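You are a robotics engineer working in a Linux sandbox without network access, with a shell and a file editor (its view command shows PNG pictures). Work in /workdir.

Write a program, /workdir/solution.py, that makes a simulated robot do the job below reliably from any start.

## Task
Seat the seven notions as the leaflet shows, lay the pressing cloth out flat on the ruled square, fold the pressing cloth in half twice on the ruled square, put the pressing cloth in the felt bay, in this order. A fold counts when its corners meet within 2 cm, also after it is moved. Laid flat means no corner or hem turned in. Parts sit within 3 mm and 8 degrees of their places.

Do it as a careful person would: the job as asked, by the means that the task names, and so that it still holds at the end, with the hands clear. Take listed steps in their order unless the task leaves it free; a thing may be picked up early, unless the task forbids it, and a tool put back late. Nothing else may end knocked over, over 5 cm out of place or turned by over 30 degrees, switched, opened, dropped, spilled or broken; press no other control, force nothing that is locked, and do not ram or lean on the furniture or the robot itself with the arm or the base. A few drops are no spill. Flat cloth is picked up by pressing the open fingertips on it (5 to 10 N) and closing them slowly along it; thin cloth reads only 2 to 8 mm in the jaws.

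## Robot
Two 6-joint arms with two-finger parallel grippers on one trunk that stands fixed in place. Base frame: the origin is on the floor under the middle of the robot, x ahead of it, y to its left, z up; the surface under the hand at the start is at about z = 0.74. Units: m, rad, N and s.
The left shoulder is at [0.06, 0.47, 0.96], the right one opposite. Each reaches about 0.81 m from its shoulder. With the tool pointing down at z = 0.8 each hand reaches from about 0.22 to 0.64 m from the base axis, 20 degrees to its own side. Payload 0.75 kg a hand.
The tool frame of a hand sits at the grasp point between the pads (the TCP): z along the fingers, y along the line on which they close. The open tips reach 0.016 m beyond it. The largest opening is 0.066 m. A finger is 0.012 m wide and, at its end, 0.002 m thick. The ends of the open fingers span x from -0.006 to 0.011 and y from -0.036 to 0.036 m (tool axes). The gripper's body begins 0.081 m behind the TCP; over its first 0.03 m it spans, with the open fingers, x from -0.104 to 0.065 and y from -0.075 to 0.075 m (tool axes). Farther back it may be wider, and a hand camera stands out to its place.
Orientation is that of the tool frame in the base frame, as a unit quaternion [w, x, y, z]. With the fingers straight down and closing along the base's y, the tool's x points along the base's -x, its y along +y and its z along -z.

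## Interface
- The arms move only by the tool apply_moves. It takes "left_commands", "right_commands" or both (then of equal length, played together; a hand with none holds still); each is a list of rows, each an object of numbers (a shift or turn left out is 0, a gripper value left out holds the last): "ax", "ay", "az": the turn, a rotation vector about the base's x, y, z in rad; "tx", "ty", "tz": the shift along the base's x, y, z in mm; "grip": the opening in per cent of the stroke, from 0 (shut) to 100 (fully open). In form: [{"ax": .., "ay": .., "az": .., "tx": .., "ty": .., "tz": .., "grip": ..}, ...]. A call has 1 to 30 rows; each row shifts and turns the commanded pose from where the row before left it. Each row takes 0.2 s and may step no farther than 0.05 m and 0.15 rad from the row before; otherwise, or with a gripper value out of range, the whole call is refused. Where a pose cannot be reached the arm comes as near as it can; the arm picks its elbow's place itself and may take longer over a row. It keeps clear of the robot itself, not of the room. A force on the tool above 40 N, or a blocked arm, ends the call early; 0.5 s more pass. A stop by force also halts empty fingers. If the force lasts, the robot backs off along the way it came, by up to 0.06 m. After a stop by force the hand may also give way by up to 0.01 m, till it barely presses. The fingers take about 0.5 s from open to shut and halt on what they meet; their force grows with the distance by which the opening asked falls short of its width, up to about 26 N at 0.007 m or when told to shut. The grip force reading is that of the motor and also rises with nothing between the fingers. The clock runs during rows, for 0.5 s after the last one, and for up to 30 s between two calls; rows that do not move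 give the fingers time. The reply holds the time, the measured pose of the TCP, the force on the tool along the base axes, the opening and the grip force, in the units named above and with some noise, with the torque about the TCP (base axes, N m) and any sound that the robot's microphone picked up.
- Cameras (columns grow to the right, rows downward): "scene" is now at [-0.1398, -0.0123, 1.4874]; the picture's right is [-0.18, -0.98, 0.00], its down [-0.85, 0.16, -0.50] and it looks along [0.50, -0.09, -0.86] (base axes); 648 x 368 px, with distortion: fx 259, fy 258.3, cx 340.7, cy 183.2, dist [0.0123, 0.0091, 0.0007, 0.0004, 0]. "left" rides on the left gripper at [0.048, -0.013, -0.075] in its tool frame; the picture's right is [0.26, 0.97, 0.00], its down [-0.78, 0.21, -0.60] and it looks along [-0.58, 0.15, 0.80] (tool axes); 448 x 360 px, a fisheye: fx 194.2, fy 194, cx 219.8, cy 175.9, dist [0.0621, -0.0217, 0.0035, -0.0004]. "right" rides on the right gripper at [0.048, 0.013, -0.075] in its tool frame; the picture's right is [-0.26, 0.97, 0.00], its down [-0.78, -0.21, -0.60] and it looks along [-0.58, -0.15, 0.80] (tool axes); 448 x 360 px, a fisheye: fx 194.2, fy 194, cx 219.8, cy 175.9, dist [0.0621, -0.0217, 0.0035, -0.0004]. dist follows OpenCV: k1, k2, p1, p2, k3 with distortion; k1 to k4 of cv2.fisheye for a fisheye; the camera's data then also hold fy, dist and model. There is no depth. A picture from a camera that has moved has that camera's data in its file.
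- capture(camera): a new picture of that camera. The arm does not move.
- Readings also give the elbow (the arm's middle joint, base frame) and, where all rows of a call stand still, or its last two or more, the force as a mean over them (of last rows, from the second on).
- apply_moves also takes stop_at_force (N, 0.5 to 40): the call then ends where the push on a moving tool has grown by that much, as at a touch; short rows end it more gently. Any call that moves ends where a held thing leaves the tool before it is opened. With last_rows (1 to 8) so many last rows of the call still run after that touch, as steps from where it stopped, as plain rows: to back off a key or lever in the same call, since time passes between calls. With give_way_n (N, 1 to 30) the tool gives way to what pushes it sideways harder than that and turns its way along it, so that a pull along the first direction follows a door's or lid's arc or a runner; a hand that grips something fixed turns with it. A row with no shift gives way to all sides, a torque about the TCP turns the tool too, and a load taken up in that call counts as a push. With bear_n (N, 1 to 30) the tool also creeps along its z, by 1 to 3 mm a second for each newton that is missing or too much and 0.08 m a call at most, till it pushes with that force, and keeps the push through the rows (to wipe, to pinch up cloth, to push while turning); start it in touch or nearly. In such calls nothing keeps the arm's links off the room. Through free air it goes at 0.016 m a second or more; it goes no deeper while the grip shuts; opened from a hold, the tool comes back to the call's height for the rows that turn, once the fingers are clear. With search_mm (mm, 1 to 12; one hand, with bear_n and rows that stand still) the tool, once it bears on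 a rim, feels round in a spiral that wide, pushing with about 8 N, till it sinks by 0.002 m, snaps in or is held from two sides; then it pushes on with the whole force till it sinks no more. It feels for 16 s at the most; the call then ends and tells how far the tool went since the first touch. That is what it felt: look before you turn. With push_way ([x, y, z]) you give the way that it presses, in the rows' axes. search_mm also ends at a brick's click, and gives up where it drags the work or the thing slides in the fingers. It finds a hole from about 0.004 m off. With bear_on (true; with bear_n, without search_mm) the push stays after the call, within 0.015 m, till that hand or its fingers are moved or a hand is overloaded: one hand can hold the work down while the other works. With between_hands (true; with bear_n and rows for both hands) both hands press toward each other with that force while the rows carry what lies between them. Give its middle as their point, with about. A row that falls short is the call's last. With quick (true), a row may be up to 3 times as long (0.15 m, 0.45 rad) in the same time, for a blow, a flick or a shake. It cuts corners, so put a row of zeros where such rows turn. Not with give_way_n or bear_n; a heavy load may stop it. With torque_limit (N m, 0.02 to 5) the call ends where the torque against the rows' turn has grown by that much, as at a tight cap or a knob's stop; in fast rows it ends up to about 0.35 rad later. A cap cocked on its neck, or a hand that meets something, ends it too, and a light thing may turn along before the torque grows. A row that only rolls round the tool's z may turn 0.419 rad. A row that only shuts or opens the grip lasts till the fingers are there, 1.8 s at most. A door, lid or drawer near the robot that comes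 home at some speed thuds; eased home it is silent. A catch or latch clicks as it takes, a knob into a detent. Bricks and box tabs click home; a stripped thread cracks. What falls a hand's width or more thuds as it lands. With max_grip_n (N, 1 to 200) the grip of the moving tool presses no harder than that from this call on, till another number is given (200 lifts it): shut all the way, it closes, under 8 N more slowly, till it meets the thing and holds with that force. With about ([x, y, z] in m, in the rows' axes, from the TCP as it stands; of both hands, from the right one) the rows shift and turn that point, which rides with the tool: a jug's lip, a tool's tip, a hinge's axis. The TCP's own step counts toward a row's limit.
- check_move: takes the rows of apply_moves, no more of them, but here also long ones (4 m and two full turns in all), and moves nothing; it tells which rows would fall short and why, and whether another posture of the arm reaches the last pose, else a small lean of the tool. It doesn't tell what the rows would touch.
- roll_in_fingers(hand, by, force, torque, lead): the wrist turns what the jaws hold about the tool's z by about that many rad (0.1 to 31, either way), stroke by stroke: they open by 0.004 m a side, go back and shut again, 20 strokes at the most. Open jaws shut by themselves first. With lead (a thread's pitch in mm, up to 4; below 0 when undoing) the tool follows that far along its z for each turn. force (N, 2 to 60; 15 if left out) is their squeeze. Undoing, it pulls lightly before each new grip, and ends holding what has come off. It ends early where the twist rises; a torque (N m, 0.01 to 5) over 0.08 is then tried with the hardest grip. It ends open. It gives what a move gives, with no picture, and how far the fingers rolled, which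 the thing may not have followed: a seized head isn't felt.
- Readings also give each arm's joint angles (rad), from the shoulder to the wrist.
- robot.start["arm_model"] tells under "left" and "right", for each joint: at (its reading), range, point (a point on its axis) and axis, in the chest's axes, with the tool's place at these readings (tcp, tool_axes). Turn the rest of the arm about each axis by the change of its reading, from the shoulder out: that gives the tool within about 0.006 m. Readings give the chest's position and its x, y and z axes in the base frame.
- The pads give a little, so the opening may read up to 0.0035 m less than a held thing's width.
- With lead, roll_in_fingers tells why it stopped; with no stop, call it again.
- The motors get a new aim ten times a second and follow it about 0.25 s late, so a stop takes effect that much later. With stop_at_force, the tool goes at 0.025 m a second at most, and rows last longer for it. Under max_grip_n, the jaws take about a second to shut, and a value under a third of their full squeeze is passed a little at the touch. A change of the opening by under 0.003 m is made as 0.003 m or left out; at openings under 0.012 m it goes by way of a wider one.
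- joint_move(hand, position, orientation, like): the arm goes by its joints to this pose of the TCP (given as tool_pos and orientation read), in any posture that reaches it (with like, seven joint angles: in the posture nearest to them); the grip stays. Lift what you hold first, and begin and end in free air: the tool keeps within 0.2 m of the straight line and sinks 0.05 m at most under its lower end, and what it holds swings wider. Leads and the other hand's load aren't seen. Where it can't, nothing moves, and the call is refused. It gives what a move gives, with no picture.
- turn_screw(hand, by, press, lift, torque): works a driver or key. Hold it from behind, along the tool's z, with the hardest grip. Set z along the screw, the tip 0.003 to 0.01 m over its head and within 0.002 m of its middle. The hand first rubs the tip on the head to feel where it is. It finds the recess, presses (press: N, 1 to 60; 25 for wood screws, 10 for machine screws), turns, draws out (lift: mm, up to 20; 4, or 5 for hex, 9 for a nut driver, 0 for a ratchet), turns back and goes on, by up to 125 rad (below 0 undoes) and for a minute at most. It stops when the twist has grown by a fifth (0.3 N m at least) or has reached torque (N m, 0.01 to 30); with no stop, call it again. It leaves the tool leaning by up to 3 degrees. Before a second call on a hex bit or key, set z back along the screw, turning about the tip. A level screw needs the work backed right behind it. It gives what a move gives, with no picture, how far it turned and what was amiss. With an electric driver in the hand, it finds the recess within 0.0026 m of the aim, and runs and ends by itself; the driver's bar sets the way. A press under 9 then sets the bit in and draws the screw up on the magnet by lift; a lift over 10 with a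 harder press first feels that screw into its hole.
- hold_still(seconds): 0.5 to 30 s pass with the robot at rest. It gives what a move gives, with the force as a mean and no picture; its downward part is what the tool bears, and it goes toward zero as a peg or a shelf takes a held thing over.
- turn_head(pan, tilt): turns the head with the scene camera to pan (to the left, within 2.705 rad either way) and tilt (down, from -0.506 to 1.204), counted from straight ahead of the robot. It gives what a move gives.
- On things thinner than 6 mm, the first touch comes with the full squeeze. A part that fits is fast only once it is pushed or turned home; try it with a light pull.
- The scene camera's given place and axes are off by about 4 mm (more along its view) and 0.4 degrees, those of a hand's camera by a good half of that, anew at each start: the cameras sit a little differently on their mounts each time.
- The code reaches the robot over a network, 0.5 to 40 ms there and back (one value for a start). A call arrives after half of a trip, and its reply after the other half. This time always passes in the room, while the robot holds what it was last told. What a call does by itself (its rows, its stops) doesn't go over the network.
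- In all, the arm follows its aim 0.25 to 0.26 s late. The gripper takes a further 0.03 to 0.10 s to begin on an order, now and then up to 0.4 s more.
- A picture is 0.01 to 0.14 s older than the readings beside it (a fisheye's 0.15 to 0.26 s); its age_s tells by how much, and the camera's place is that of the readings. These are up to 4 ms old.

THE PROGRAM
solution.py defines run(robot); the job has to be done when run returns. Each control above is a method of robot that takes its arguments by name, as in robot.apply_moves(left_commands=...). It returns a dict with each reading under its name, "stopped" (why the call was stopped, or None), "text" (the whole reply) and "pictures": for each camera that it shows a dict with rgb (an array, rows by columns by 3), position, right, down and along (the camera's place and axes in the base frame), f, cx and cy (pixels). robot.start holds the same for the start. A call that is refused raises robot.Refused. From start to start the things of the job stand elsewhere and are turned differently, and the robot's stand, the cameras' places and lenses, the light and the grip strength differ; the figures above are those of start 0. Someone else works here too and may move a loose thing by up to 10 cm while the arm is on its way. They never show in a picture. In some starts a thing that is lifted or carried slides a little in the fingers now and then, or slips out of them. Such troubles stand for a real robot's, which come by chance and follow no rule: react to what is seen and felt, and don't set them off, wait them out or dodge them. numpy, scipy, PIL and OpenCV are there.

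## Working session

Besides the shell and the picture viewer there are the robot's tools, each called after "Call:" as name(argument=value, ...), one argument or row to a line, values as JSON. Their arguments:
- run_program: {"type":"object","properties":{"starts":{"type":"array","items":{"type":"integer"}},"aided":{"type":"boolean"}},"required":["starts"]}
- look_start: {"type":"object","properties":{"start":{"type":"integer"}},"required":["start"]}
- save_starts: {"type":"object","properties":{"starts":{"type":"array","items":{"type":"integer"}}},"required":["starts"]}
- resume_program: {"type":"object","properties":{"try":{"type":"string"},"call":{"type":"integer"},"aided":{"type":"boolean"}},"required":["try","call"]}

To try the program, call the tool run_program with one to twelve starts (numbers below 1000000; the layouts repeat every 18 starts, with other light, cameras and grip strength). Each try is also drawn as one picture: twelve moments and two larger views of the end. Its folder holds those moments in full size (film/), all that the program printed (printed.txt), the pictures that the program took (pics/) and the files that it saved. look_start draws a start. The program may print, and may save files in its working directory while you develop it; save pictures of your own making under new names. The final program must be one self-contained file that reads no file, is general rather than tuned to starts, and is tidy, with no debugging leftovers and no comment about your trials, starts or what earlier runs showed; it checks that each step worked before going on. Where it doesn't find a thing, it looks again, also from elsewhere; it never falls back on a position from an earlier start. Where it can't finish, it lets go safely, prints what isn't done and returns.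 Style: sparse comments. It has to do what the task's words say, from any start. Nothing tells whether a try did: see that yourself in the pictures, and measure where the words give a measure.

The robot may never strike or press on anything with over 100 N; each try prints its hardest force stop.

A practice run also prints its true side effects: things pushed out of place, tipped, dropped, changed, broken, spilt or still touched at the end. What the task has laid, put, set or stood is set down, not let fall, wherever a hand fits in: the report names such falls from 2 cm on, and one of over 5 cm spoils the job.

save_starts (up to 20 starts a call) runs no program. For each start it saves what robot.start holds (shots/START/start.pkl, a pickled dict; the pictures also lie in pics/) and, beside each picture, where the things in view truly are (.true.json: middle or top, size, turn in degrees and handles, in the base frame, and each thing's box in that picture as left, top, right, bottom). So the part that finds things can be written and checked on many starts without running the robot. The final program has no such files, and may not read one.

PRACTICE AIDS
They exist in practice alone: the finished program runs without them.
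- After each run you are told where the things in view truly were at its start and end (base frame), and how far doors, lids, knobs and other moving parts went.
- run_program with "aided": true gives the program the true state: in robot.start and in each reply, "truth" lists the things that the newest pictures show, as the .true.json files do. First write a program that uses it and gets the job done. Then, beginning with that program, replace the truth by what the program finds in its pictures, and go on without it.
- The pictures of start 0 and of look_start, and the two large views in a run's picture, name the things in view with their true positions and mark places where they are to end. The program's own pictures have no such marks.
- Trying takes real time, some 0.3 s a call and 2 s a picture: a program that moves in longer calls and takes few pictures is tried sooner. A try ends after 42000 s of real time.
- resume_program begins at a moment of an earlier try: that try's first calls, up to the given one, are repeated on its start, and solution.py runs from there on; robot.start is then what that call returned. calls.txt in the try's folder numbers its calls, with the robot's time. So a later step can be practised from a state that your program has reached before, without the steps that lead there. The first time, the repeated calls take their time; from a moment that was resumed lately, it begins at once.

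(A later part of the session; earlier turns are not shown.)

```bash
cd /workdir; for s in 5 11 16; do echo == $s; sed -n '/seated/,/ laid$/p' runs/126_start$s/log.txt | cut -c1-200; done; for s in 2 3 9; do echo == $s; sed -n '/ turned$/,$p' runs/126_start$s/log.txt | cut -c1-200; done
```

```text
== 5
== call 545 t 754.8 seated
577 pinch right [96. 63.  2.] yaw 39 lean 15 drift [-2. -2. 12.] w 0.0019 True
581 take_two_corners False
False
586 laid [[-50, 169, 1], [-117, -63, 1], [23, -122, 1], [89, -64, 1]] top z 31 [29.8, 29.8]
gaps {'23': (88, 88)}
   open 0.67 area 0.703 [([-178, 185], 0), ([-130, -156], 16), ([47, -171], 10), ([63, 219], 0)]
== call 586 t 837.6 laid
== 11
== call 528 t 736.0 seated
591 take_two_corners False
False
596 laid [[-96, 150, 1], [-136, -77, 1], [45, -148, 1], [110, 81, 1]] top z 20 [30.1, 30.1]
gaps {}
   open 0.81 area 0.805 [([-102, 141], -6), ([-233, -146], 0), ([58, -177], 0), ([112, 80], 1)]
== call 596 t 867.0 laid
== 16
== call 477 t 694.4 seated
510 pinch right [121.  80.   1.] yaw 44 lean 11 drift [ 4. -3. 18.] w 0.0016 True
520 pinch left [-26. 148.   0.] yaw -80 lean 0 drift [-3. -5. 15.] w 0.0016 True
520 take_two_corners True
525 lay_out True
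True
538 laid [[-75, 627, 295], [-108, 632, 36], [64, 479, 1], [-66, 640, 16]] top z 301 [1.2, 0.0]
gaps {'13': (43, 47)}
   open 0.25 area 0.0 None
== call 538 t 833.2 laid
== 2
== call 632 t 986.2 turned
635 end_of_strip [[-168, 113], [-160, -35]]
647 pinch_edge True
651 raise_end [[143, -29, 14], [140, -24, 1], [-148, -27, 1], [-146, -29, 1]] top z 17 [44.5, 43.7]
      tips [[-113, 98, 55], [-110, -18, 58]] True
655 end_of_strip [[135, 120], [143, -26]]
658 end_of_strip [[-151, 110], [-150, -26]]
    668 settled False [[-132, 120, 2], [-130, -35, 4]]
    674 settled True [[-132, 91, 3], [-128, -6, 4]]
678 take [[142, -30, 14], [139, -25, 1], [-151, -22, 41], [-151, -26, 45]] top z 46 [2.2, 2.2]
      tips [[-133, 92, 28], [-131, -6, 30]] True
   [call 680 stop] None ['left hand out of reach, approached as far as the arm can: row 18 (row 18: joint 6 at its end (1 is at the shoulder); short by 0.004 m and 0.052 rad)']
   [call 681 stop] None ['left hand out of reach, approached as far as the arm can: row 2 (row 2: joint 6 at its end (1 is at the shoulder); short by 0.003 m and 0.035 rad)']
    681 settled False [[114, 98, 28], [126, 0, 15]]
   [call 682 stop] None ['left hand out of reach, approached as far as the arm can: row 1 (row 1: joint 6 at its end (1 is at the shoulder); short by 0.013 m and 0.14 rad)']
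   [call 684 stop] None ['left hand out of reach, approached as far as the arm can: row 6 (row 6: joint 6 at its end (1 is at the shoulder); short by 0.008 m and 0.017 rad)']
690 end [[141, -34, 3], [136, -27, 1], [151, -28, 8], [150, -29, 7]] top z 17 [30.4, 30.4]
gaps {'01': (9, 9), '02': (12, 13), '03': (10, 11), '12': (15, 17), '13': (14, 15), '23': (1, 2)}
   open 0.28 area 0.265 [([-6, 117], 9), ([7, -41], 5), ([148, -26], -6), ([156, 117], 3)]
== call 690 t 1085.8 end
== 3
== call 629 t 1006.0 turned
632 end_of_strip [[-162, 117], [-150, -31]]
642 pinch_edge True
646 raise_end [[150, -32, 3], [148, -28, 1], [-134, -26, 1], [-134, -23, 2]] top z 16 [44.2, 43.9]
      tips [[-109, 103, 51], [-95, -13, 59]] True
650 end_of_strip None
653 end_of_strip None
658 end [[150, -32, 3], [148, -28, 1], [-134, -26, 1], [-134, -23, 2]] top z 16 [30.3, 30.3]
gaps {'01': (4, 5), '23': (3, 3)}
   open 0.49 area 0.478 [([-146, 125], 13), ([-138, -22], 5), ([149, -27], 0), ([139, 116], 2)]
== call 658 t 1059.1 end
== 9
== call 724 t 1069.5 turned
727 end_of_strip [[-155, 117], [-151, -32]]
737 pinch_edge True
741 raise_end [[145, -36, 10], [147, -35, 1], [-134, -25, 1], [-134, -29, 2]] top z 16 [43.9, 44.2]
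      tips [[-101, 102, 53], [-101, -17, 56]] True
745 end_of_strip None
748 end_of_strip [[-139, 114], [-138, -23]]
753 end [[145, -36, 10], [147, -35, 1], [-134, -25, 1], [-134, -29, 2]] top z 16 [29.8, 30.0]
gaps {'01': (2, 9), '23': (4, 4)}
   open 0.5 area 0.48 [([-144, 120], 14), ([-143, -21], 4), ([144, -29], -7), ([145, 111], 1)]
== call 753 t 1126.5 end
```

```bash
cd /workdir; python3 cm.py 126_start3 'range(648,655)'; cp view/a.png view/b.png; python3 cm.py 126_start9 'range(743,750)'; python3 -c "
import cv2,numpy as np
a,b=cv2.imread('view/b.png'),cv2.imread('view/a.png'); cv2.imwrite('view/a.png',np.vstack([a[:480,:1000],b[:480,:1000]]))"
```

```text
(no output)
```

View /workdir/view/a.png

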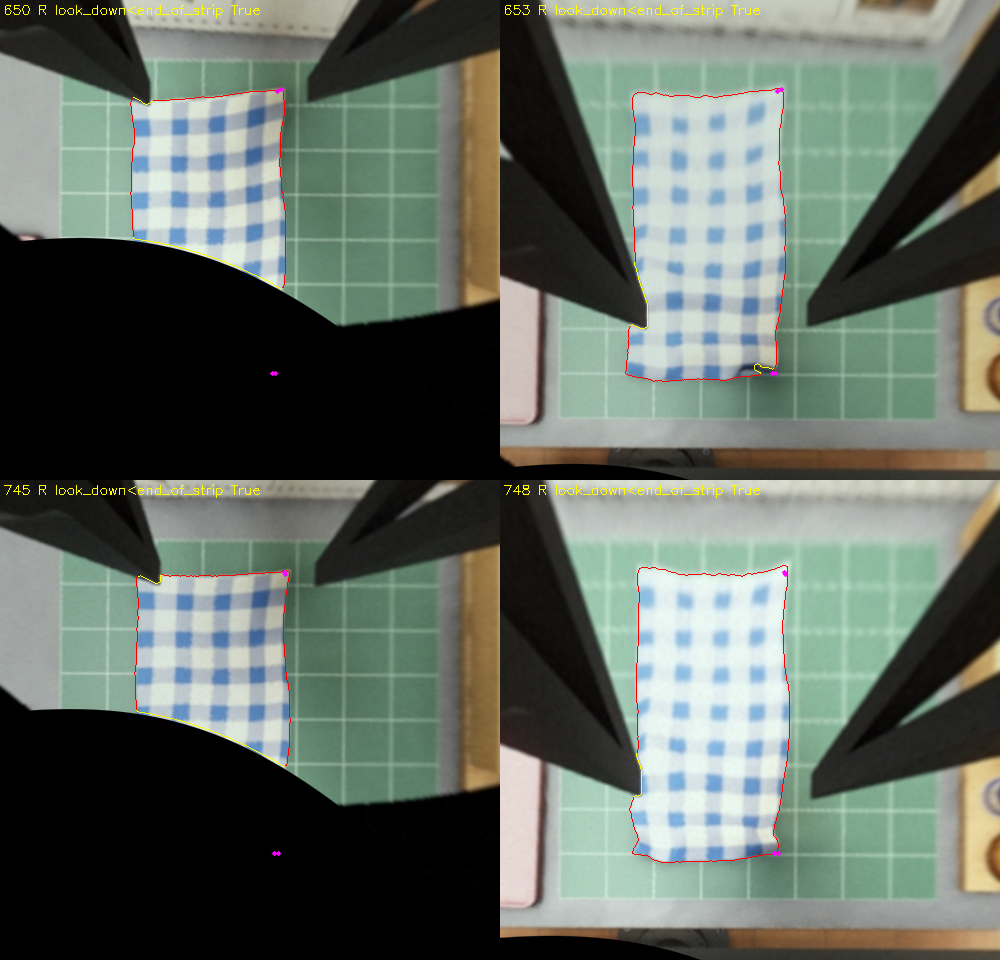

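```bash
cd /workdir; cat > t_flip.py <<'E'
from dev import *
import pickle
st=pickle.load(open(glob.glob('shots/*/start.pkl')[0],'rb'))
class Rb: start=st
rig=Rig(Rb); print(rig.left.limits.round(2).tolist()); 
for mx,my in ((0.4,-0.08),(0.4,-0.18),(0.45,-0.13),(0.5,-0.08)):
    cx=mx+max(0.4-mx,-0.015); P=Page(rig,np.array([1.,0,0]))
    for arm in rig.arms:
        y=my+0.04+arm.side*0.055; s=np.array([cx-0.115,y,TABLE+0.004]); e=np.array([cx+0.125,y,TABLE+0.015])
        swing=next((w for w in np.arange(0,0.8,0.05) if arm.reaches(P.leaning(arm,e,0.95,0,np.pi,w),REACH)),0.8)
        q=arm.solve(arm.over(s+UP*0.1),arm.q); q=arm.solve(P.leaning(arm,s,0.5),q); q=arm.solve(P.leaning(arm,s,1.0+0.08*(arm is rig.right),0.066),q); Q=[q]
        for pg in np.linspace(0,np.pi,20):
            t=(1-np.cos(pg))/2; Q.append(arm.solve(P.leaning(arm,s+(e-s)*t+UP*0.08*np.sin(pg),1-0.05*t+0.2*np.sin(pg),0,pg,swing*t*t),Q[-1]))
        print(mx,my,arm.name,'swing',round(swing,2),Q[0].round(2),Q[-1].round(2),np.array(Q)[:,-1].max().round(2),np.array(Q)[:,-1].min().round(2))
E
python3 t_flip.py
```

```text
[[-3.05, 3.05], [-1.82, 1.22], [0.03, 3.11], [-3.05, 3.05], [-1.83, 2.2], [-3.05, 3.05]]
0.4 -0.08 left swing 0.0 [ 0.91  0.68  1.99  2.16  0.67 -1.11] [0.54 1.08 1.09 1.24 0.83 2.85] 2.85 -1.22
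0.4 -0.08 right swing 0.0 [ 0.72  0.64  2.24  2.16  0.92 -1.33] [0.41 0.96 1.34 1.29 0.89 2.64] 2.64 -1.36
0.4 -0.18 left swing 0.3 [ 1.04  0.83  1.62  2.04  0.49 -0.82] [0.76 1.17 0.88 1.14 0.45 3.29] 3.29 -0.97
0.4 -0.18 right swing 0.0 [ 0.41  0.6   2.44  1.93  1.04 -1.47] [0.21 0.89 1.51 1.25 0.99 2.47] 2.47 -1.51
0.45 -0.13 left swing 0.25 [ 0.91  0.78  1.73  1.97  0.59 -0.87] [0.64 1.17 0.89 1.17 0.59 3.17] 3.17 -1.0
0.45 -0.13 right swing 0.0 [ 0.52  0.64  2.25  1.95  0.97 -1.3 ] [0.29 1.01 1.24 1.2  0.99 2.67] 2.67 -1.34
0.5 -0.08 left swing 0.35 [ 0.75  0.78  1.74  1.81  0.69 -0.83] [0.54 1.19 0.86 1.15 0.6  3.2 ] 3.2 -0.95
0.5 -0.08 right swing 0.1 [ 0.57  0.72  1.98  1.87  0.89 -1.09] [0.36 1.18 0.87 1.13 0.94 2.96] 2.96 -1.1
```

```bash
cd /workdir; python3 - <<'E'
def sub(f,a,b):
    s=open(f).read(); assert a in s,(f,a); open(f,'w').write(s.replace(a,b))
f='src/h_fold.py'; s=open(f).read()
a=s.index("def end_of_strip"); b=s.index("class Page")
s=s[:a]+'''def loose_corner(rig, p, inward, height=0.001):
    """Where the corners on the strip's right side lie, seen from close by; inward runs along the strip."""
    ahead = inward * np.sign(inward @ rig.mat.R[:, 0])
    cloth, left = look_down(rig, p, ahead, height), np.cross(UP, ahead)
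    for way, along in ((left, 0.025 * inward), (inward, 0.016 * left)):
        hem = cloth.hem_near(p + along, way, 0.011)
        p = p if hem is None else hem - along
    return at_height(p, TABLE)


'''+s[b:]
a=s.index("def second_fold"); b=s.index("def stow")
s=s[:a]+'''def second_fold(rig, corners):
    ahead = lengthwise(corners)
    page = Page(rig, ahead)
    near = {rig.left: at_height(corners[0].p, TABLE), rig.right: loose_corner(rig, corners[1].p, ahead)}
    if not page.raise_end(near):
        return False
    far = {rig.left: at_height(corners[3].p, TABLE), rig.right: loose_corner(rig, corners[2].p, -ahead)}
    near = {arm: p + 0.015 * ahead + 0.004 * page.inward[arm] for arm, p in near.items()}
    near[rig.right] += np.clip(loose_corner(rig, near[rig.right], ahead, 0.007) - near[rig.right], -0.005, 0.005)
    return page.take(near) and page.turn_onto(far)


'''+s[b:]
open(f,'w').write(s)
sub(f,"(2 * hold @ self.ahead)","(2 * hold @ self.ahead + 0.009)")
sub(f,"0, np.pi, swing), REACH)), 0.8)\n            pages = np.linspace(0, np.pi, 50)[1:]\n","0, np.pi, swing), REACH)), 0.8)\n            pages, roll = np.linspace(0, np.pi, 50)[1:], 1 - 0.37 * swing\n")
sub(f,"0, page, swing * t ** 2)","0, roll * page, swing * t ** 2)")
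sub(f,"width, np.pi, swing) for","width, roll * np.pi, swing) for")
sub('e66.py',"say('end_of_strip',lambda r:[mm(p)[:2] for p in r.values()])","say('loose_corner',lambda p:mm(p)[:2])")
E
python3 build.py; python3 - <<'E'
from dev import *
for r,c in (('126_start5',545),('126_start11',528),('126_start16',477)):
    print([(v.call,v.tag[:22]) for v in views(r) if v.call>c][:22])
E
python3 cm.py 126_start5 'range(565,585)' ; cp view/a.png view/b.png
```

```text
[(548, 'scene survey<bring_ont'), (558, 'scene survey<bring_ont'), (567, 'scene survey<bring_ont'), (570, 'R corner_near<take_cor'), (581, 'L corner_near<take_cor'), (585, 'scene survey<tell'), (586, 'laid'), (588, 'scene survey<smooth'), (590, 'scene survey<tell'), (591, 'flat'), (593, 'scene survey<first_fol'), (596, 'L first_fold<chain'), (600, 'scene survey<tell'), (601, 'end')]
[(531, 'scene survey<bring_ont'), (540, 'scene survey<bring_ont'), (551, 'scene survey<bring_ont'), (560, 'scene survey<bring_ont'), (569, 'scene survey<hang_and_'), (578, 'scene survey<hang_and_'), (588, 'scene survey<hang_and_'), (591, 'R corner_near<take_cor'), (595, 'scene survey<tell'), (596, 'laid'), (598, 'scene survey<smooth'), (600, 'scene survey<tell'), (601, 'flat'), (603, 'scene survey<first_fol'), (606, 'L first_fold<chain'), (608, 'R first_fold<chain'), (614, 'take'), (618, 'scene survey<tell'), (619, 'end')]
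[(480, 'scene survey<bring_ont'), (489, 'scene survey<bring_ont'), (499, 'scene survey<bring_ont'), (502, 'R corner_near<take_cor'), (514, 'L corner_near<take_cor'), (537, 'scene survey<tell'), (538, 'laid'), (540, 'scene survey<smooth'), (542, 'scene survey<tell'), (543, 'flat'), (545, 'scene survey<first_fol')]
```

View /workdir/view/a.png

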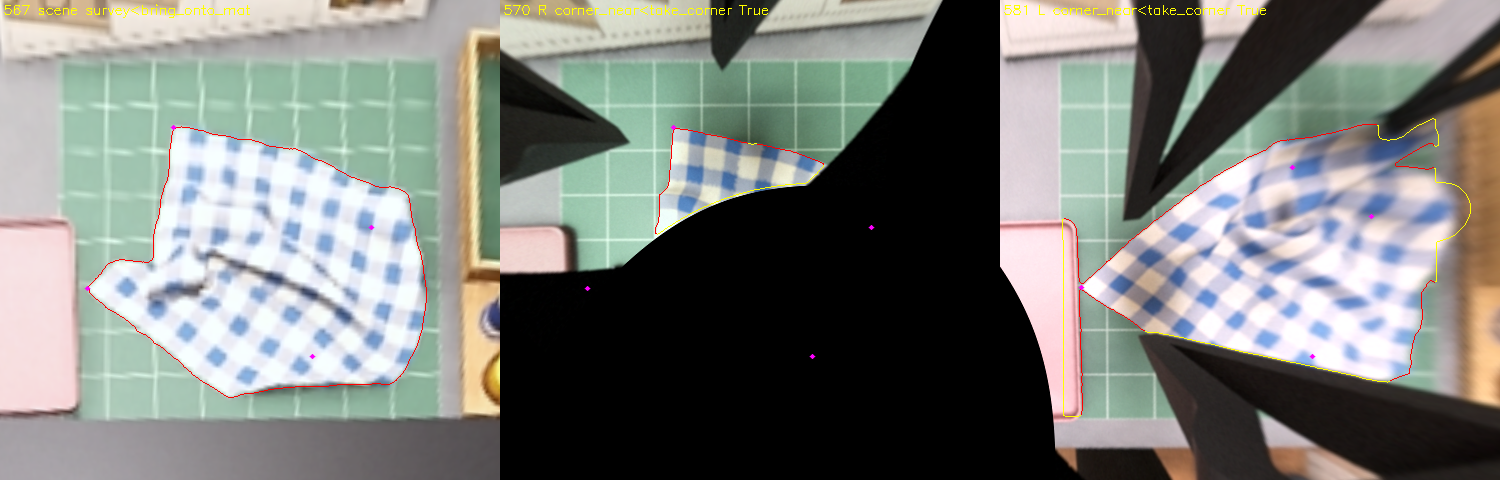

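```bash
cd /workdir; python3 cm.py 126_start11 '[551,560,569,578,588,591]'; cp view/a.png view/b.png; python3 - <<'E'
from PIL import Image
import glob
print(sorted(glob.glob('/workdir/runs/126_start16/film/*')))
E
sed -n '520,540p' runs/126_start16/calls.txt | cut -c1-170
```

```text
['/workdir/runs/126_start16/film/00_0s.png', '/workdir/runs/126_start16/film/01_42s.png', '/workdir/runs/126_start16/film/02_81s.png', '/workdir/runs/126_start16/film/03_138s.png', '/workdir/runs/126_start16/film/04_194s.png', '/workdir/runs/126_start16/film/05_304s.png', '/workdir/runs/126_start16/film/06_419s.png', '/workdir/runs/126_start16/film/07_608s.png', '/workdir/runs/126_start16/film/08_698s.png', '/workdir/runs/126_start16/film/09_832s.png', '/workdir/runs/126_start16/film/10_834s.png', '/workdir/runs/126_start16/film/11_837s.png']
520 789.3 s apply_moves
521 796.0 s apply_moves
522 799.0 s apply_moves
523 800.5 s hold_still
524 807.1 s apply_moves
525 809.5 s apply_moves
526 811.5 s apply_moves
527 813.4 s apply_moves
528 817.9 s apply_moves
529 819.8 s apply_moves
530 820.7 s apply_moves
531 821.4 s apply_moves
532 823.0 s apply_moves
533 825.0 s apply_moves
534 826.9 s apply_moves
535 832.2 s apply_moves
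536 833.2 s hold_still
537 833.2 s capture
538 833.3 s capture
539 834.4 s hold_still
540 834.4 s capture
```

View /workdir/view/a.png

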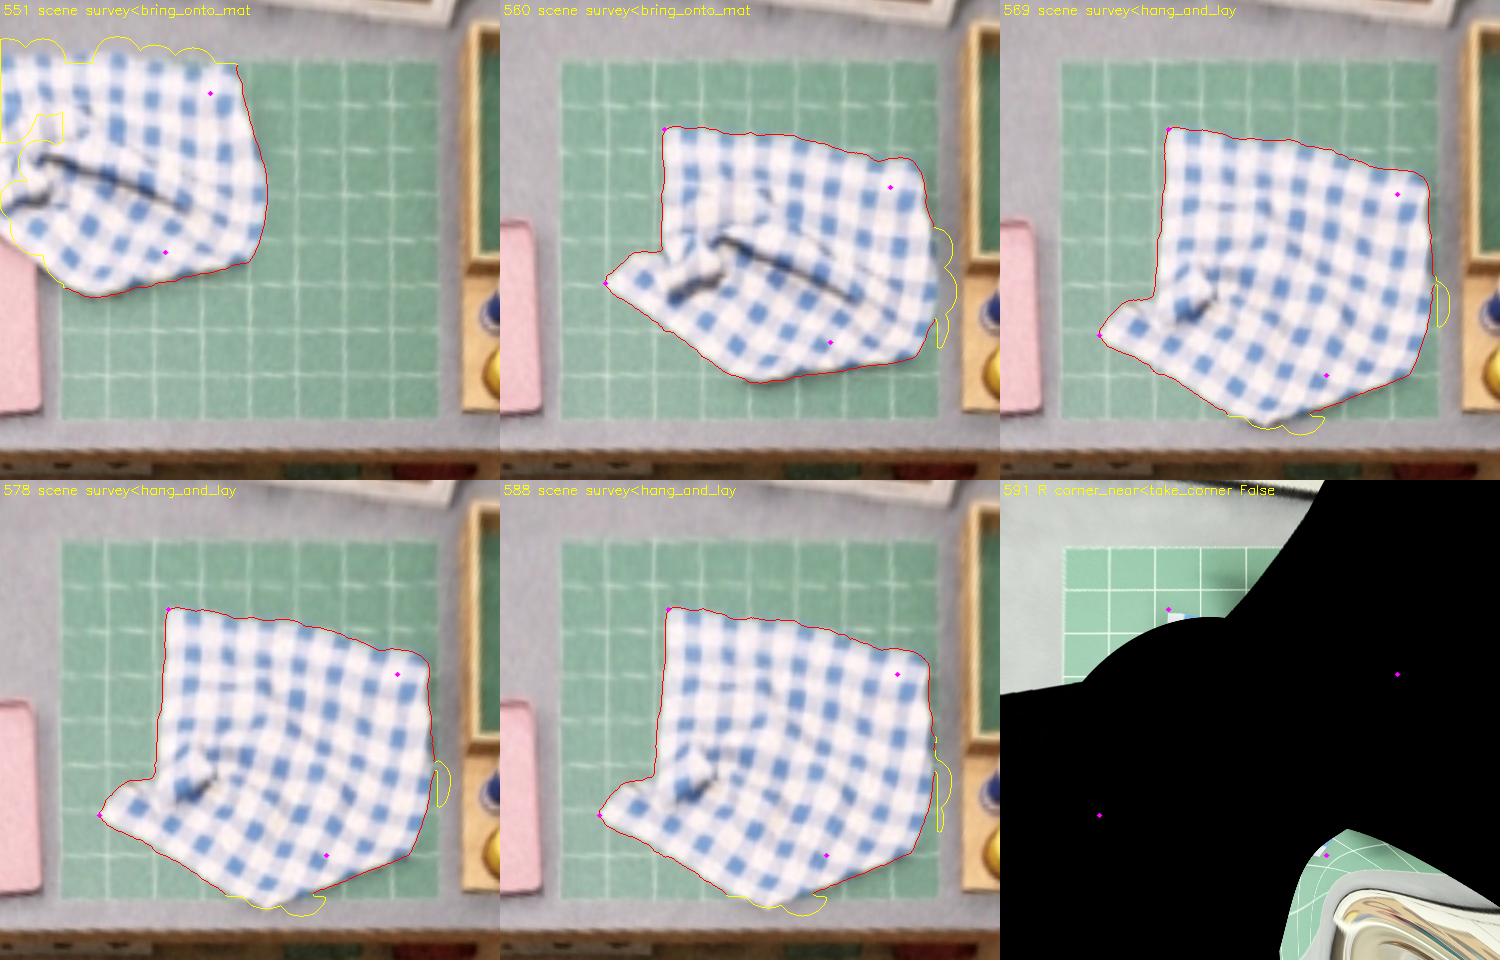

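```bash
cd /workdir; python3 - <<'E'
def sub(f,a,b):
    s=open(f).read(); assert a in s,(f,a); open(f,'w').write(s.replace(a,b))
sub('src/d_cloth_sight.py','''        self.seen = cv2.erode((level > np.where(blue > 0.35, 0.22, 0.42) * bright).astype(np.uint8), disc(2)) > 0
''','''        self.pink, wood = (cv2.morphologyEx(x.astype(np.uint8), cv2.MORPH_OPEN, disc(int(0.003 / cell))) > 0
                           for x in ((green < -0.085) & (blue < 0), blue < -0.45))
        lit = level > np.where(blue > 0.35, 0.22, 0.42) * bright
        self.seen = cv2.erode((lit & ~self.pink & ~wood).astype(np.uint8), disc(2)) > 0
''')
sub('src/f_notions.py','''    """Notes where the filled tray stands, and moves the cloth's place aside if the tray is on the ruled square."""
    rig.fixtures = tray_solids(rig.tray, notions)
    edge = rig.mat.local(rig.tray(lattice([-0.18, 0.18], [0.125], [0])))[:, 1].max()
    rig.cloth_y = np.clip(edge + 0.18, 0, 0.035)
''','''    """Notes where the two trays stand, and moves the cloth's place aside if one is on the ruled square."""
    scene = survey(rig)
    pink = rig.mat.local(scene.plan.points[scene.pink])[:, 1]
    left = min(pink[pink > 0.1], default=0.25)
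    right = rig.mat.local(rig.tray(lattice([-0.18, 0.18], [0.125], [0])))[:, 1].max()
    rig.fixtures = tray_solids(rig.tray, notions) + [Solid(rig.mat, [-0.22, left, 0], [0.05, left + 0.26, 0.013])]
    rig.cloth_y = np.clip(np.median([0, right + 0.18, left - 0.17, (left + right) / 2] if left - right < 0.35
                                    else [0, right + 0.18, left - 0.17]), -0.02, 0.035)
''')
sub('src/f_notions.py','''    rig.cloth_y = np.clip(np.median([0, right + 0.18, left - 0.17, (left + right) / 2] if left - right < 0.35
                                    else [0, right + 0.18, left - 0.17]), -0.02, 0.035)
''','''    middle = (left + right) / 2
    rig.cloth_y = np.clip(np.clip(0, min(right + 0.18, middle), max(left - 0.175, middle)), -0.02, 0.035)
''')
sub('src/g_cloth.py','''        shift_cloth(rig, rig.mat.local(cloth.plan.points[cloth.mask])[:, :2], shift[:2] * 1.3)
''','''        for arm, corner in zip(rig.arms, (a, b)):
            if corner_pose(arm, corner, surroundings(rig)) is None:
                shift_corner(rig, corner, shift * 1.3)
''')
sub('src/g_cloth.py','''def bring_onto_mat(''','''def shift_corner(rig, corner, shift):
    """Slides a corner by the point nearest to it that a fingertip reaches."""
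    spots = [at_height(corner.p + depth * corner.inward, TABLE) for depth in np.arange(0.04, 0.14, 0.01)]
    start = next((p for p in spots if any(can_touch(arm, p) for arm in rig.arms)), spots[-1])
    slide(rig, [start, start + shift])


def bring_onto_mat(''')
sub('src/g_cloth.py',"bring_onto_mat(rig, [-0.025, -0.02], 0.025)","bring_onto_mat(rig, [np.interp(rig.mat.p[0], [0.45, 0.5], [-0.025, -0.045]), -0.02], 0.025)")
sub('src/g_cloth.py','''    rig.let_go(rig.arms, 0.03)
    lift(rig, *rig.arms)
    paths = {arm: [fingertip(arm, spot + t''','''    release_cloth(rig, rig.arms, 0.01 * ahead)
    paths = {arm: [fingertip(arm, spot + t''')
sub('src/g_cloth.py',"for arm, path in paths.items()}, grips=dict.fromkeys(paths, 0.0))\n    draw_along","for arm, path in paths.items()})\n    draw_along")
sub('src/g_cloth.py','''def slide(rig, route):''','''def release_cloth(rig, arms, away=np.zeros(3)):
    """Lets go and lifts the hands, shutting them to feel whether cloth has clung to a finger."""
    for width in (0.034, 0.05, OPENING):
        rig.let_go(arms, width)
        rig.move({arm: [arm.pose.shifted(away + UP * 0.025), arm.pose.shifted(2 * away + UP * 0.06)] for arm in arms}, 0.015)
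        rig.grip(dict.fromkeys(arms, 0.0))
        arms = [arm for arm in arms if holds_cloth(arm)]
        if not arms:
            return
        rig.move({arm: arm.pose.shifted(-2 * away - UP * 0.055) for arm in arms}, 0.015)


def slide(rig, route):''')
sub('src/g_cloth.py','''        rig.let_go(rig.arms, 0.03)
        return False
''','''        release_cloth(rig, rig.arms)
        return False
''')
sub('e66.py',"say('lay_out');","say('lay_out'); say('release_cloth'); say('shift_corner');")
E
./p.sh e66.py 126 'Q=dict(first=4,last=5)'; python3 - <<'E'
from dev import *
for r in ('126_start5','126_start11','126_start16','126_start2','126_start3','126_start9'):
  V=[v for v in views(r) if 'survey' in v.tag or v.call>540 and v.fisheye and ('corner' in v.tag or 'fold' in v.tag or 'look_down' in v.tag)]
  out=[]
  for v in V[:1]+V[-9:]:
    c=ClothMap(v,v.mat); p=v.mat.local(c.plan.points[c.pink]); out.append((v.call,int(1e3*min(p[p[:,1]>0.1,1],default=0.25)),int((p[:,1]<0.15).sum())))
  print(r,out)
E
```

```text
126_start5 [(548, 183, 0), (567, 183, 0), (570, 250, 0), (581, 170, 299), (585, 183, 0), (588, 184, 0), (590, 183, 0), (593, 183, 0), (596, 100, 965), (600, 184, 0)]
126_start11 [(531, 206, 831), (588, 206, 849), (591, 250, 0), (595, 207, 855), (598, 206, 846), (600, 206, 863), (603, 206, 844), (606, 250, 17), (608, 221, 0), (618, 206, 884)]
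126_start16 [(480, 250, 0), (480, 250, 0), (489, 250, 0), (499, 250, 0), (537, 250, 0), (540, 250, 0), (542, 250, 0), (545, 250, 0)]
126_start2 [(492, 231, 0), (596, 232, 0), (599, 250, 0), (601, 231, 0), (618, 231, 0), (631, 231, 0), (635, 231, 0), (655, 250, 0), (658, 232, 0), (689, 229, 0)]
126_start3 [(491, 205, 0), (593, 205, 0), (596, 250, 39), (598, 208, 0), (615, 205, 0), (628, 205, 0), (632, 226, 0), (650, 250, 0), (653, 228, 0), (657, 205, 0)]
126_start9 [(596, 204, 0), (687, 204, 0), (690, 250, 0), (692, 213, 0), (710, 202, 0), (723, 202, 0), (727, 220, 0), (745, 250, 0), (748, 229, 0), (752, 204, 0)]
```

Call:
resume_program(
  try="126_start3",
  call=629,
  aided=true,
)

```text
start 3: the program ran to its end; ended at 1007 s after 2 calls; force stops 0; side effects: none; picture: runs/127_start3/film.png
truly, at the start (base frame, m): blue cotton reel middle [0.334, 0.115, 0.764], turned -46.0 degrees; red cotton reel middle [0.315, 0.236, 0.764], turned -20.0 degrees; black cotton reel middle [0.345, 0.179, 0.764], turned -22.0 degrees; tailors thimble middle [0.392, 0.263, 0.755], turned -48.0 degrees; round tape measure middle [0.455, 0.065, 0.751], turned -150.0 degrees; little pincushion middle [0.266, 0.125, 0.763], turned 104.0 degrees; chalk pen middle [0.252, 0.062, 0.776], turned -48.0 degrees; pressing cloth middle [0.52, 0.241, 0.756], its own corners [[0.473, 0.346, 0.741], [0.46, 0.2, 0.74], [0.578, 0.187, 0.741], [0.589, 0.336, 0.741]], 30% lying open; ruled square top [0.4, -0.18, 0.74], turned -90.0 degrees; felt bay top [0.475, -0.515, 0.748], turned -90.0 degrees; pink notions tray middle [0.312, 0.165, 0.746], turned -90.0 degrees; leaflet middle [0.701, -0.163, 0.873], turned -93.0 degrees; wooden fitting tray middle [0.41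, -0.515, 0.758], turned -90.0 degrees
truly, at the end (base frame, m): blue cotton reel middle [0.321, -0.426, 0.768], turned 120.0 degrees; red cotton reel middle [0.321, -0.486, 0.768], turned -150.0 degrees; black cotton reel middle [0.321, -0.545, 0.768], turned -144.0 degrees; tailors thimble middle [0.32, -0.606, 0.759], turned 168.0 degrees; round tape measure middle [0.262, -0.435, 0.759], turned -90.0 degrees; little pincushion middle [0.262, -0.52, 0.767], turned 28.0 degrees; chalk pen middle [0.262, -0.601, 0.78], turned -138.0 degrees; pressing cloth middle [0.392, -0.14, 0.742], its own corners [[0.547, -0.212, 0.742], [0.546, -0.207, 0.741], [0.25, -0.212, 0.741], [0.251, -0.212, 0.742]], 51% lying open; ruled square top [0.4, -0.18, 0.74], turned -90.0 degrees; felt bay top [0.474, -0.515, 0.748], turned -90.0 degrees; wooden fitting tray middle [0.409, -0.515, 0.758], turned -90.0 degrees; pink notions tray middle [0.31, 0.159, 0.746], turned -91.0 degrees
(rig,STATES_AT.get(robot.start['clock'],STATE)); print('state known',robot.start['clock'] in STATES_AT); _scene(rig)
                    ~~~~~~~^^^^^^^^^^^^^^^^^^^^^^^^^^^^^^^^^^^^^^^^^^^^^^^
  File "solution.py", line 2181, in restore
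    make_room(rig,NOTIONS)
    ~~~~~~~~~^^^^^^^^^^^^^
  File "solution.py", line 1546, in make_room
    scene = survey(rig)
  File "solution.py", line 1617, in survey
    return ClothMap(rig.scene(), rig.mat)
  File "solution.py", line 760, in __init__
    self.plan = plan = Plan(mat.p[0] + np.array([-0.24, 0.24]), mat.p[1] + np.array([-0.25, 0.25]), cell, TABLE + height)
                            ^^^^^
AttributeError: 'NoneType' object has no attribute 'p'
```

Call:
resume_program(
  try="126_start9",
  call=724,
  aided=true,
)

```text
start 9: the program ran to its end; ended at 1072 s after 3 calls; force stops 0; side effects: none; picture: runs/128_start9/film.png
truly, at the start (base frame, m): blue cotton reel middle [0.303, 0.128, 0.764], turned -158.0 degrees; red cotton reel middle [0.288, 0.179, 0.764], turned -172.0 degrees; black cotton reel middle [0.456, 0.111, 0.76], turned 163.0 degrees; tailors thimble middle [0.356, 0.145, 0.755], turned -172.0 degrees; round tape measure middle [0.292, 0.275, 0.755], turned 129.0 degrees; little pincushion middle [0.381, 0.22, 0.763], turned 144.0 degrees; chalk pen middle [0.242, 0.127, 0.776], turned -17.0 degrees; pressing cloth middle [0.52, 0.291, 0.756], its own corners [[0.473, 0.396, 0.741], [0.46, 0.25, 0.74], [0.578, 0.237, 0.741], [0.589, 0.386, 0.741]], 30% lying open; ruled square top [0.4, -0.13, 0.74], turned -90.0 degrees; felt bay top [0.475, -0.465, 0.748], turned -90.0 degrees; pink notions tray middle [0.31, 0.209, 0.746], turned -92.0 degrees; leaflet middle [0.715, -0.148, 0.873], turned -90.0 degrees; wooden fitting tray middle [0.41, -0.465, 0.758], turned -90.0 degrees
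truly, at the end (base frame, m): blue cotton reel middle [0.32, -0.375, 0.768], turned 147.0 degrees; red cotton reel middle [0.321, -0.435, 0.768], turned 65.0 degrees; black cotton reel middle [0.321, -0.495, 0.768], turned 34.0 degrees; tailors thimble middle [0.321, -0.555, 0.759], turned 62.0 degrees; round tape measure middle [0.262, -0.386, 0.759], turned -90.0 degrees; little pincushion middle [0.262, -0.47, 0.767], turned 61.0 degrees; chalk pen middle [0.262, -0.55, 0.78], turned -103.0 degrees; pressing cloth middle [0.396, -0.094, 0.742], its own corners [[0.546, -0.167, 0.751], [0.547, -0.167, 0.741], [0.248, -0.161, 0.741], [0.254, -0.164, 0.742]], 52% lying open; ruled square top [0.4, -0.13, 0.74], turned -90.0 degrees; felt bay top [0.474, -0.465, 0.748], turned -90.0 degrees; wooden fitting tray middle [0.409, -0.465, 0.758], turned -90.0 degrees; pink notions tray middle [0.31, 0.209, 0.746], turned -92.0 degrees
(rig,STATES_AT.get(robot.start['clock'],STATE)); print('state known',robot.start['clock'] in STATES_AT); _scene(rig)
                    ~~~~~~~^^^^^^^^^^^^^^^^^^^^^^^^^^^^^^^^^^^^^^^^^^^^^^^
  File "solution.py", line 2181, in restore
    make_room(rig,NOTIONS)
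    ~~~~~~~~~^^^^^^^^^^^^^
  File "solution.py", line 1546, in make_room
    scene = survey(rig)
  File "solution.py", line 1617, in survey
    return ClothMap(rig.scene(), rig.mat)
  File "solution.py", line 760, in __init__
    self.plan = plan = Plan(mat.p[0] + np.array([-0.24, 0.24]), mat.p[1] + np.array([-0.25, 0.25]), cell, TABLE + height)
                            ^^^^^
AttributeError: 'NoneType' object has no attribute 'p'
```

```bash
cd /workdir; python3 - <<'E'
s=open('devhook.py').read()
a=s.index("    global NOTIONS"); b=s.index("    rig.mat=Pose")
blk=s[a:b]; s=s[:a]+s[b:]
s=s.replace("STATES={}",blk.replace("        make_room(rig,NOTIONS)\n","        if 'room' in s: rig.cloth_y=s['room'][0]; rig.fixtures=tray_solids(rig.tray,NOTIONS)+[Solid(rig.mat,[-0.22,s['room'][1],0],[0.05,0.5,0.013])]\n        else: make_room(rig,NOTIONS)\n")+"STATES={}")
open('devhook.py','w').write(s)
E
grep -n "gains" src/*.py; python3 - <<'E'
from dev import *
for r in ('126_start5','126_start11','126_start16','126_start2','126_start3','126_start9','124_start1','124_start7','124_start13'):
  for v in [v for v in views(r) if 'survey' in v.tag][-1:]+[v for v in views(r) if 'L corner' in v.tag][-1:]:
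    c=ClothMap(v,v.mat); rgb=c.plan.draw(v,blur(v.rgb,0.5)); g,b=tints(rgb); l=v.mat.local(c.plan.points); lev=rgb.mean(-1)
    T=np.array(v.truth['pink notions tray']['middle'])-v.truth['ruled square']['top']
    tray=(l[...,1]>T[1]-0.115)&(abs(l[...,0]-T[0])<0.06)&(lev>40); table=(abs(l[...,1])<0.15)&(l[...,0]>0.185)&(l[...,0]<0.195)&(lev>40)
    w=c.mask&(b<0.12)&c.on_mat
    f=lambda m:(np.percentile(g[m],[2,50,98]).round(2).tolist(),np.percentile(b[m],[2,50,98]).round(2).tolist()) if m.sum()>20 else None
    print(r[4:],v.tag[:1],'tray',f(tray),'table',f(table),'cloth',f(w))
E
```

```text
src/a_geometry.py:108:    def __init__(self, picture, gains=1.0):
src/a_geometry.py:109:        self.rgb = (np.asarray(picture["rgb"])[..., :3] * gains).astype(np.float32)
src/b_robot.py:158:        self.gains = {camera: np.ones(3) for camera in ("scene", "left", "right")}
src/b_robot.py:243:        view = View(self.robot.capture(camera=arm.name)["pictures"][arm.name], self.gains[arm.name])
src/b_robot.py:249:        view = View(self.robot.capture(camera="scene")["pictures"]["scene"], self.gains["scene"])
src/c_mat.py:117:            rig.gains["scene"] = white_balance(fit.view, rig.mat)
src/c_mat.py:141:                rig.gains[arm.name] = white_balance(fit.view, rig.mat)
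src/f_notion_sight.py:22:    """A round thing made of parts from the top down; its cue marks one ring of radii against another at some height."""Traceback (most recent call last):
  File "<stdin>", line 5, in <module>
KeyError: 'middle'
```

```bash
cd /workdir; sed -n '97,110p' src/c_mat.py; cat > t_pink.py <<'E'
from dev import *
for r in ('126_start5','126_start11','126_start16','126_start2','126_start3','126_start9','124_start1','124_start7','124_start13'):
  for v in [v for v in views(r) if 'survey' in v.tag][-1:]+[v for v in views(r) if 'L corner' in v.tag][-1:]:
    c=ClothMap(v,v.mat); rgb=c.plan.draw(v,blur(v.rgb,0.5)); g,b=tints(rgb); l=v.mat.local(c.plan.points); lev=rgb.mean(-1)
    t=v.truth['pink notions tray']; T=np.array([t[k] for k in t if k in('top','centre','center','middle','position')][0])-v.truth['ruled square']['top']
    tray=(l[...,1]>T[1]-0.115)&(abs(l[...,0]-T[0])<0.06)&(lev>40); table=(abs(l[...,1])<0.15)&(l[...,0]>0.185)&(l[...,0]<0.195)&(lev>40)
    w=c.mask&(b<0.12)&c.on_mat
    f=lambda m:(np.percentile(g[m],[2,50,98]).round(2).tolist(),np.percentile(b[m],[2,50,98]).round(2).tolist()) if m.sum()>20 else None
    print(r[4:],v.tag[:1],'tray',f(tray),'table',f(table),'cloth',f(w))
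E
python3 -c "
from dev import *
print(views('126_start5')[-1].truth['pink notions tray'])"; python3 t_pink.py
```

```text
    arm.learn(fit.x, fit.info)
    return fit.view


def white_balance(view, mat):
    cells = (np.array(list(itertools.product(range(-4, 4), repeat=2))) + 0.5) / 8
    uv = view.project(mat(np.c_[cells * MAT, np.zeros(len(cells))]))
    colour = np.median(sample(view.rgb, uv)[sample(view.green, uv) > 0.9], 0)
    return MAT_COLOUR * colour[1] / colour


def calibrate_scene(rig):
    for pan, tilt in ((-0.1, 0.9), (-0.25, 1.0), (0.1, 1.0), (-0.1, 0.75)):
        rig.take(rig.robot.turn_head(pan=pan, tilt=tilt))
{'name': 'pink notions tray', 'centre': [0.317, 0.227, 0.746], 'size': [0.27, 0.19, 0.012], 'yaw': -88.0, 'tilt': 0, 'foot_top_z': [0.74, 0.752]}
start5 s tray ([-0.05, -0.05, -0.04], [-0.1, -0.09, -0.07]) table ([-0.01, 0.0, 0.02], [-0.07, -0.02, 0.0]) cloth ([-0.07, -0.0, 0.06], [-0.13, 0.04, 0.11])
start5 L tray ([-0.13, -0.1, -0.09], [-0.21, -0.16, -0.13]) table ([-0.06, -0.03, -0.02], [-0.14, -0.03, -0.02]) cloth ([-0.07, -0.04, 0.02], [-0.19, -0.0, 0.11])
start11 s tray ([-0.11, -0.1, -0.09], [-0.18, -0.17, -0.16]) table ([-0.03, -0.02, 0.01], [-0.03, -0.02, -0.01]) cloth ([-0.05, -0.03, 0.05], [-0.06, 0.01, 0.11])
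start16 s tray ([-0.04, -0.04, -0.03], [-0.12, -0.11, -0.1]) table ([0.01, 0.02, 0.04], [-0.01, -0.0, 0.01]) cloth None
start16 L tray ([-0.08, -0.04, -0.03], [-0.16, -0.13, -0.12]) table ([-0.02, -0.01, 0.01], [-0.1, -0.04, -0.01]) cloth ([-0.04, -0.01, 0.05], [-0.16, -0.04, 0.11])
start2 s tray ([-0.07, -0.06, -0.05], [-0.13, -0.12, -0.11]) table ([-0.01, 0.0, 0.02], [-0.02, -0.01, 0.0]) cloth ([-0.01, -0.0, 0.06], [0.01, 0.04, 0.11])
start2 L tray None table ([-0.04, -0.03, -0.02], [-0.15, -0.02, -0.01]) cloth ([-0.07, -0.04, 0.02], [-0.17, 0.01, 0.11])
start3 s tray ([-0.06, -0.06, -0.05], [-0.12, -0.11, -0.1]) table ([-0.01, 0.0, 0.03], [-0.06, -0.02, 0.01]) cloth ([-0.02, -0.0, 0.06], [0.01, 0.05, 0.11])
start3 L tray ([-0.11, -0.09, -0.08], [-0.18, -0.15, -0.13]) table ([-0.08, -0.03, -0.01], [-0.16, -0.04, -0.01]) cloth ([-0.07, -0.03, 0.03], [-0.21, 0.01, 0.11])
start9 s tray ([-0.07, -0.07, -0.06], [-0.13, -0.12, -0.11]) table ([-0.02, -0.01, 0.01], [-0.03, -0.02, -0.0]) cloth ([-0.01, 0.01, 0.06], [-0.06, -0.0, 0.11])
start9 L tray None table ([-0.04, -0.02, -0.0], [-0.1, -0.01, -0.0]) cloth ([-0.06, -0.03, 0.02], [-0.15, 0.02, 0.11])
start1 s tray ([-0.26, -0.03, 0.02], [-0.24, -0.07, 0.06]) table ([-0.0, 0.01, 0.03], [-0.1, -0.02, 0.01]) cloth ([-0.01, 0.0, 0.06], [0.01, 0.03, 0.11])
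start1 L tray ([-0.03, -0.03, -0.03], [-0.05, -0.05, -0.05]) table ([-0.03, -0.01, 0.0], [-0.14, -0.11, -0.01]) cloth ([-0.05, -0.02, 0.05], [-0.16, -0.0, 0.1])
start7 s tray ([-0.13, -0.09, 0.03], [-0.55, -0.15, -0.09]) table ([-0.02, -0.01, 0.01], [-0.02, -0.01, 0.01]) cloth ([-0.03, -0.02, 0.06], [0.01, 0.05, 0.11])
start7 L tray None table ([-0.04, -0.04, 0.0], [-0.09, -0.0, 0.01]) cloth ([-0.07, -0.03, 0.0], [-0.15, 0.05, 0.11])
start13 s tray ([-0.11, -0.09, -0.09], [-0.15, -0.13, -0.12]) table ([-0.03, -0.01, 0.01], [-0.02, -0.01, 0.01]) cloth ([-0.04, -0.03, 0.06], [0.04, 0.07, 0.12])
start13 L tray ([-0.16, -0.15, -0.13], [-0.22, -0.21, -0.17]) table ([-0.05, -0.04, 0.01], [-0.11, -0.0, 0.01]) cloth ([-0.08, -0.05, 0.0], [-0.18, 0.04, 0.11])
```

```bash
cd /workdir; python3 - <<'E'
def sub(f,a,b):
    s=open(f).read(); assert a in s,(f,a); open(f,'w').write(s.replace(a,b))
f='src/d_cloth_sight.py'
sub(f,'''        self.pink, wood = (cv2.morphologyEx(x.astype(np.uint8), cv2.MORPH_OPEN, disc(int(0.003 / cell))) > 0
                           for x in ((green < -0.085) & (blue < 0), blue < -0.45))
        lit = level > np.where(blue > 0.35, 0.22, 0.42) * bright
        self.seen = cv2.erode((lit & ~self.pink & ~wood).astype(np.uint8), disc(2)) > 0
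''','''        self.seen = cv2.erode((level > np.where(blue > 0.35, 0.22, 0.42) * bright).astype(np.uint8), disc(2)) > 0
''')
sub(f,'''    """The cloth on the ruled square, seen from above."""

    def __init__(self, view, mat, cell=0.0015, height=0.001):''','''    """The cloth on the ruled square, seen from above; free is the span of y that the trays leave uncovered."""

    def __init__(self, view, mat, cell=0.0015, height=0.001, free=(-1, 1)):''')
sub(f,'''        self.on_mat = (np.abs(mat.local(plan.points)[..., :2]) < MAT / 2 - 0.003).all(-1)
''','''        local = mat.local(plan.points)
        self.on_mat = (np.abs(local[..., :2]) < MAT / 2 - 0.003).all(-1) & (free[0] < local[..., 1]) & (local[..., 1] < free[1])
''')
sub(f,'''class Corner:''','''def pink_tray_edge(view, mat):
    """How far left of the middle of the ruled square the notions tray begins."""
    plan = Plan(mat.p[0] + np.array([-0.17, 0.02]), mat.p[1] + np.array([0.12, 0.27]), 0.002, TABLE + 0.01)
    green, blue = tints(plan.draw(view, blur(view.rgb, 0.8)))
    pink = cv2.morphologyEx((green / 2 + 0.75 * blue < -0.06).astype(np.uint8), cv2.MORPH_OPEN, disc(4)) > 0
    return min(mat.local(plan.points[pink])[:, 1], default=0.27) - 0.003


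class Corner:''')
f='src/f_notions.py'
sub(f,'''    scene = survey(rig)
    pink = rig.mat.local(scene.plan.points[scene.pink])[:, 1]
    left = min(pink[pink > 0.1], default=0.25)
''','''    left = pink_tray_edge(survey(rig).view, rig.mat)
''')
sub(f,"    middle = (left + right) / 2\n","    rig.free, middle = (right + 0.01, left - 0.008), (left + right) / 2\n")
sub('src/b_robot.py',"        self.cloth_y = 0.0\n","        self.cloth_y, self.free = 0.0, (-1, 1)\n")
f='src/g_cloth.py'
sub(f,"    return ClothMap(rig.scene(), rig.mat)\n",'''    return ClothMap(rig.scene(), rig.mat, free=rig.free)


def close_map(rig, arm, height=0.001):
    return ClothMap(look_on_mat(rig, arm), rig.mat, 0.001, height, rig.free)
''')
sub(f,"ClothMap(look_on_mat(rig, arm), rig.mat, 0.001).","close_map(rig, arm).")
f='src/h_fold.py'
sub(f,"ClothMap(look_on_mat(rig, arm), rig.mat, 0.001)","close_map(rig, arm)")
sub(f,"ClothMap(look_on_mat(rig, rig.right), rig.mat, 0.001, height)","close_map(rig, rig.right, height)")
sub('devhook.py',"        if 'room' in s: rig.cloth_y=s['room'][0]; rig.fixtures=tray_solids(rig.tray,NOTIONS)+[Solid(rig.mat,[-0.22,s['room'][1],0],[0.05,0.5,0.013])]","        if 'room' in s: rig.cloth_y,rig.free=s['room']; rig.fixtures=tray_solids(rig.tray,NOTIONS)+[Solid(rig.mat,[-0.22,rig.free[1]+0.008,0],[0.05,0.5,0.013])]")
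sub('devhook.py',"dict(clock=SPY.clock,","dict(clock=SPY.clock,room=(float(rig.cloth_y),tuple(map(float,rig.free))),")
sub('common.py',"    return f.f_code.co_name+'<'+f.f_back.f_code.co_name","    f=f.f_back if f.f_code.co_name=='close_map' else f\n    return f.f_code.co_name+'<'+f.f_back.f_code.co_name")
E
./p.sh e66.py 126 'Q=dict(first=4,last=5)'; python3 - <<'E'
from dev import *
for r in ('126_start5','126_start11','126_start16','126_start2','126_start3','126_start9'):
    v=[v for v in views(r) if 'survey' in v.tag][0]; t=v.truth['pink notions tray']; a=np.radians(t['yaw']+90)
    print(r,round(pink_tray_edge(v,v.mat),3),round(t['centre'][1]-v.truth['ruled square']['top'][1]-0.135*np.cos(a)-0.095*abs(np.sin(a)),3))
E
```

```text
126_start5 0.167 0.169
126_start11 0.199 0.207
126_start16 0.188 0.188
126_start2 0.219 0.226
126_start3 0.196 0.202
126_start9 0.195 0.201
```

Call:
resume_program(
  try="126_start3",
  call=629,
  aided=true,
)

```text
start 3: the program ran to its end; ended at 1108 s after 64 calls; force stops 0; side effects: none; picture: runs/129_start3/film.png
truly, at the start (base frame, m): blue cotton reel middle [0.334, 0.115, 0.764], turned -46.0 degrees; red cotton reel middle [0.315, 0.236, 0.764], turned -20.0 degrees; black cotton reel middle [0.345, 0.179, 0.764], turned -22.0 degrees; tailors thimble middle [0.392, 0.263, 0.755], turned -48.0 degrees; round tape measure middle [0.455, 0.065, 0.751], turned -150.0 degrees; little pincushion middle [0.266, 0.125, 0.763], turned 104.0 degrees; chalk pen middle [0.252, 0.062, 0.776], turned -48.0 degrees; pressing cloth middle [0.52, 0.241, 0.756], its own corners [[0.473, 0.346, 0.741], [0.46, 0.2, 0.74], [0.578, 0.187, 0.741], [0.589, 0.336, 0.741]], 30% lying open; ruled square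 top [0.4, -0.18, 0.74], turned -90.0 degrees; felt bay top [0.475, -0.515, 0.748], turned -90.0 degrees; pink notions tray middle [0.312, 0.165, 0.746], turned -90.0 degrees; leaflet middle [0.701, -0.163, 0.873], turned -93.0 degrees; wooden fitting tray middle [0.41, -0.515, 0.758], turned -90.0 degrees
truly, at the end (base frame, m): blue cotton reel middle [0.321, -0.426, 0.768], turned 120.0 degrees; red cotton reel middle [0.321, -0.486, 0.768], turned -150.0 degrees; black cotton reel middle [0.321, -0.545, 0.768], turned -144.0 degrees; tailors thimble middle [0.32, -0.606, 0.759], turned 168.0 degrees; round tape measure middle [0.262, -0.435, 0.759], turned -90.0 degrees; little pincushion middle [0.262, -0.52, 0.767], turned 28.0 degrees; chalk pen middle [0.262, -0.601, 0.78], turned -138.0 degrees; pressing cloth middle [0.472, -0.14, 0.744], its own corners [[0.559, -0.202, 0.741], [0.554, -0.2, 0.741], [0.546, -0.188, 0.751], [0.551, -0.19, 0.754]], 26% lying open; ruled square top [0.4, -0.18, 0.74], turned -90.0 degrees; felt bay top [0.474, -0.515, 0.748], turned -90.0 degrees; wooden fitting tray middle [0.409, -0.515, 0.758], turned -90.0 degrees; pink notions tray middle [0.31, 0.164, 0.746], turned -91.0 degrees
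state known False
6 turned [[147, -32, 2], [146, -27, 1], [-150, -32, 1], [-149, -32, 2]] top z 11 [0.0, 0.0]
gaps {'01': (5, 5), '23': (1, 1)}
   open 0.51 area 0.501 [([-164, 119], 11), ([-149, -29], 0), ([149, -28], 2), ([134, 116], 1)]
== call 6 t 1008.3 turned
9 loose_corner [-150, -32]
21 pinch_edge True
25 raise_end [[150, -33, 3], [149, -28, 1], [-134, -29, 1], [-134, -25, 2]] top z 16 [44.2, 43.9]
      tips [[-110, 104, 51], [-97, -15, 59]] True
29 loose_corner [149, -31]
32 loose_corner [-137, -27]
    42 settled False [[-129, 125, 2], [-116, -36, 3]]
    47 settled True [[-129, 97, 3], [-116, -10, 3]]
51 take [[148, -33, 3], [148, -28, 1], [-136, -12, 30], [-143, -23, 46]] top z 46 [2.0, 1.7]
      tips [[-133, 96, 28], [-117, -6, 32]] True
   [call 53 stop] None ['left hand out of reach, approached as far as the arm can: row 19 (row 19: joint 6 at its end (1 is at the shoulder); short by 0.005 m and 0.07 rad)']
   [call 55 stop] None ['left hand out of reach, approached as far as the arm can: row 1 (row 1: joint 6 at its end (1 is at the shoulder); short by 0.008 m and 0.017 rad)']
    55 settled False [[101, 91, 12], [118, -9, 9]]
   [call 56 stop] None ['left hand out of reach, approached as far as the arm can: row 2 (row 2: joint 6 at its end (1 is at the shoulder); short by 0.009 m and 0.0 rad)']
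64 end [[159, -22, 1], [154, -20, 1], [146, -8, 11], [151, -10, 14]] top z 21 [29.9, 30.3]
gaps {'01': (5, 5), '02': (19, 22), '03': (14, 19), '12': (14, 18), '13': (10, 17), '23': (5, 6)}
   open 0.26 area 0.243 [([-6, 102], 4), ([15, -45], 2), ([158, -17], -1), ([126, 126], 1)]
== call 64 t 1108.1 end
```

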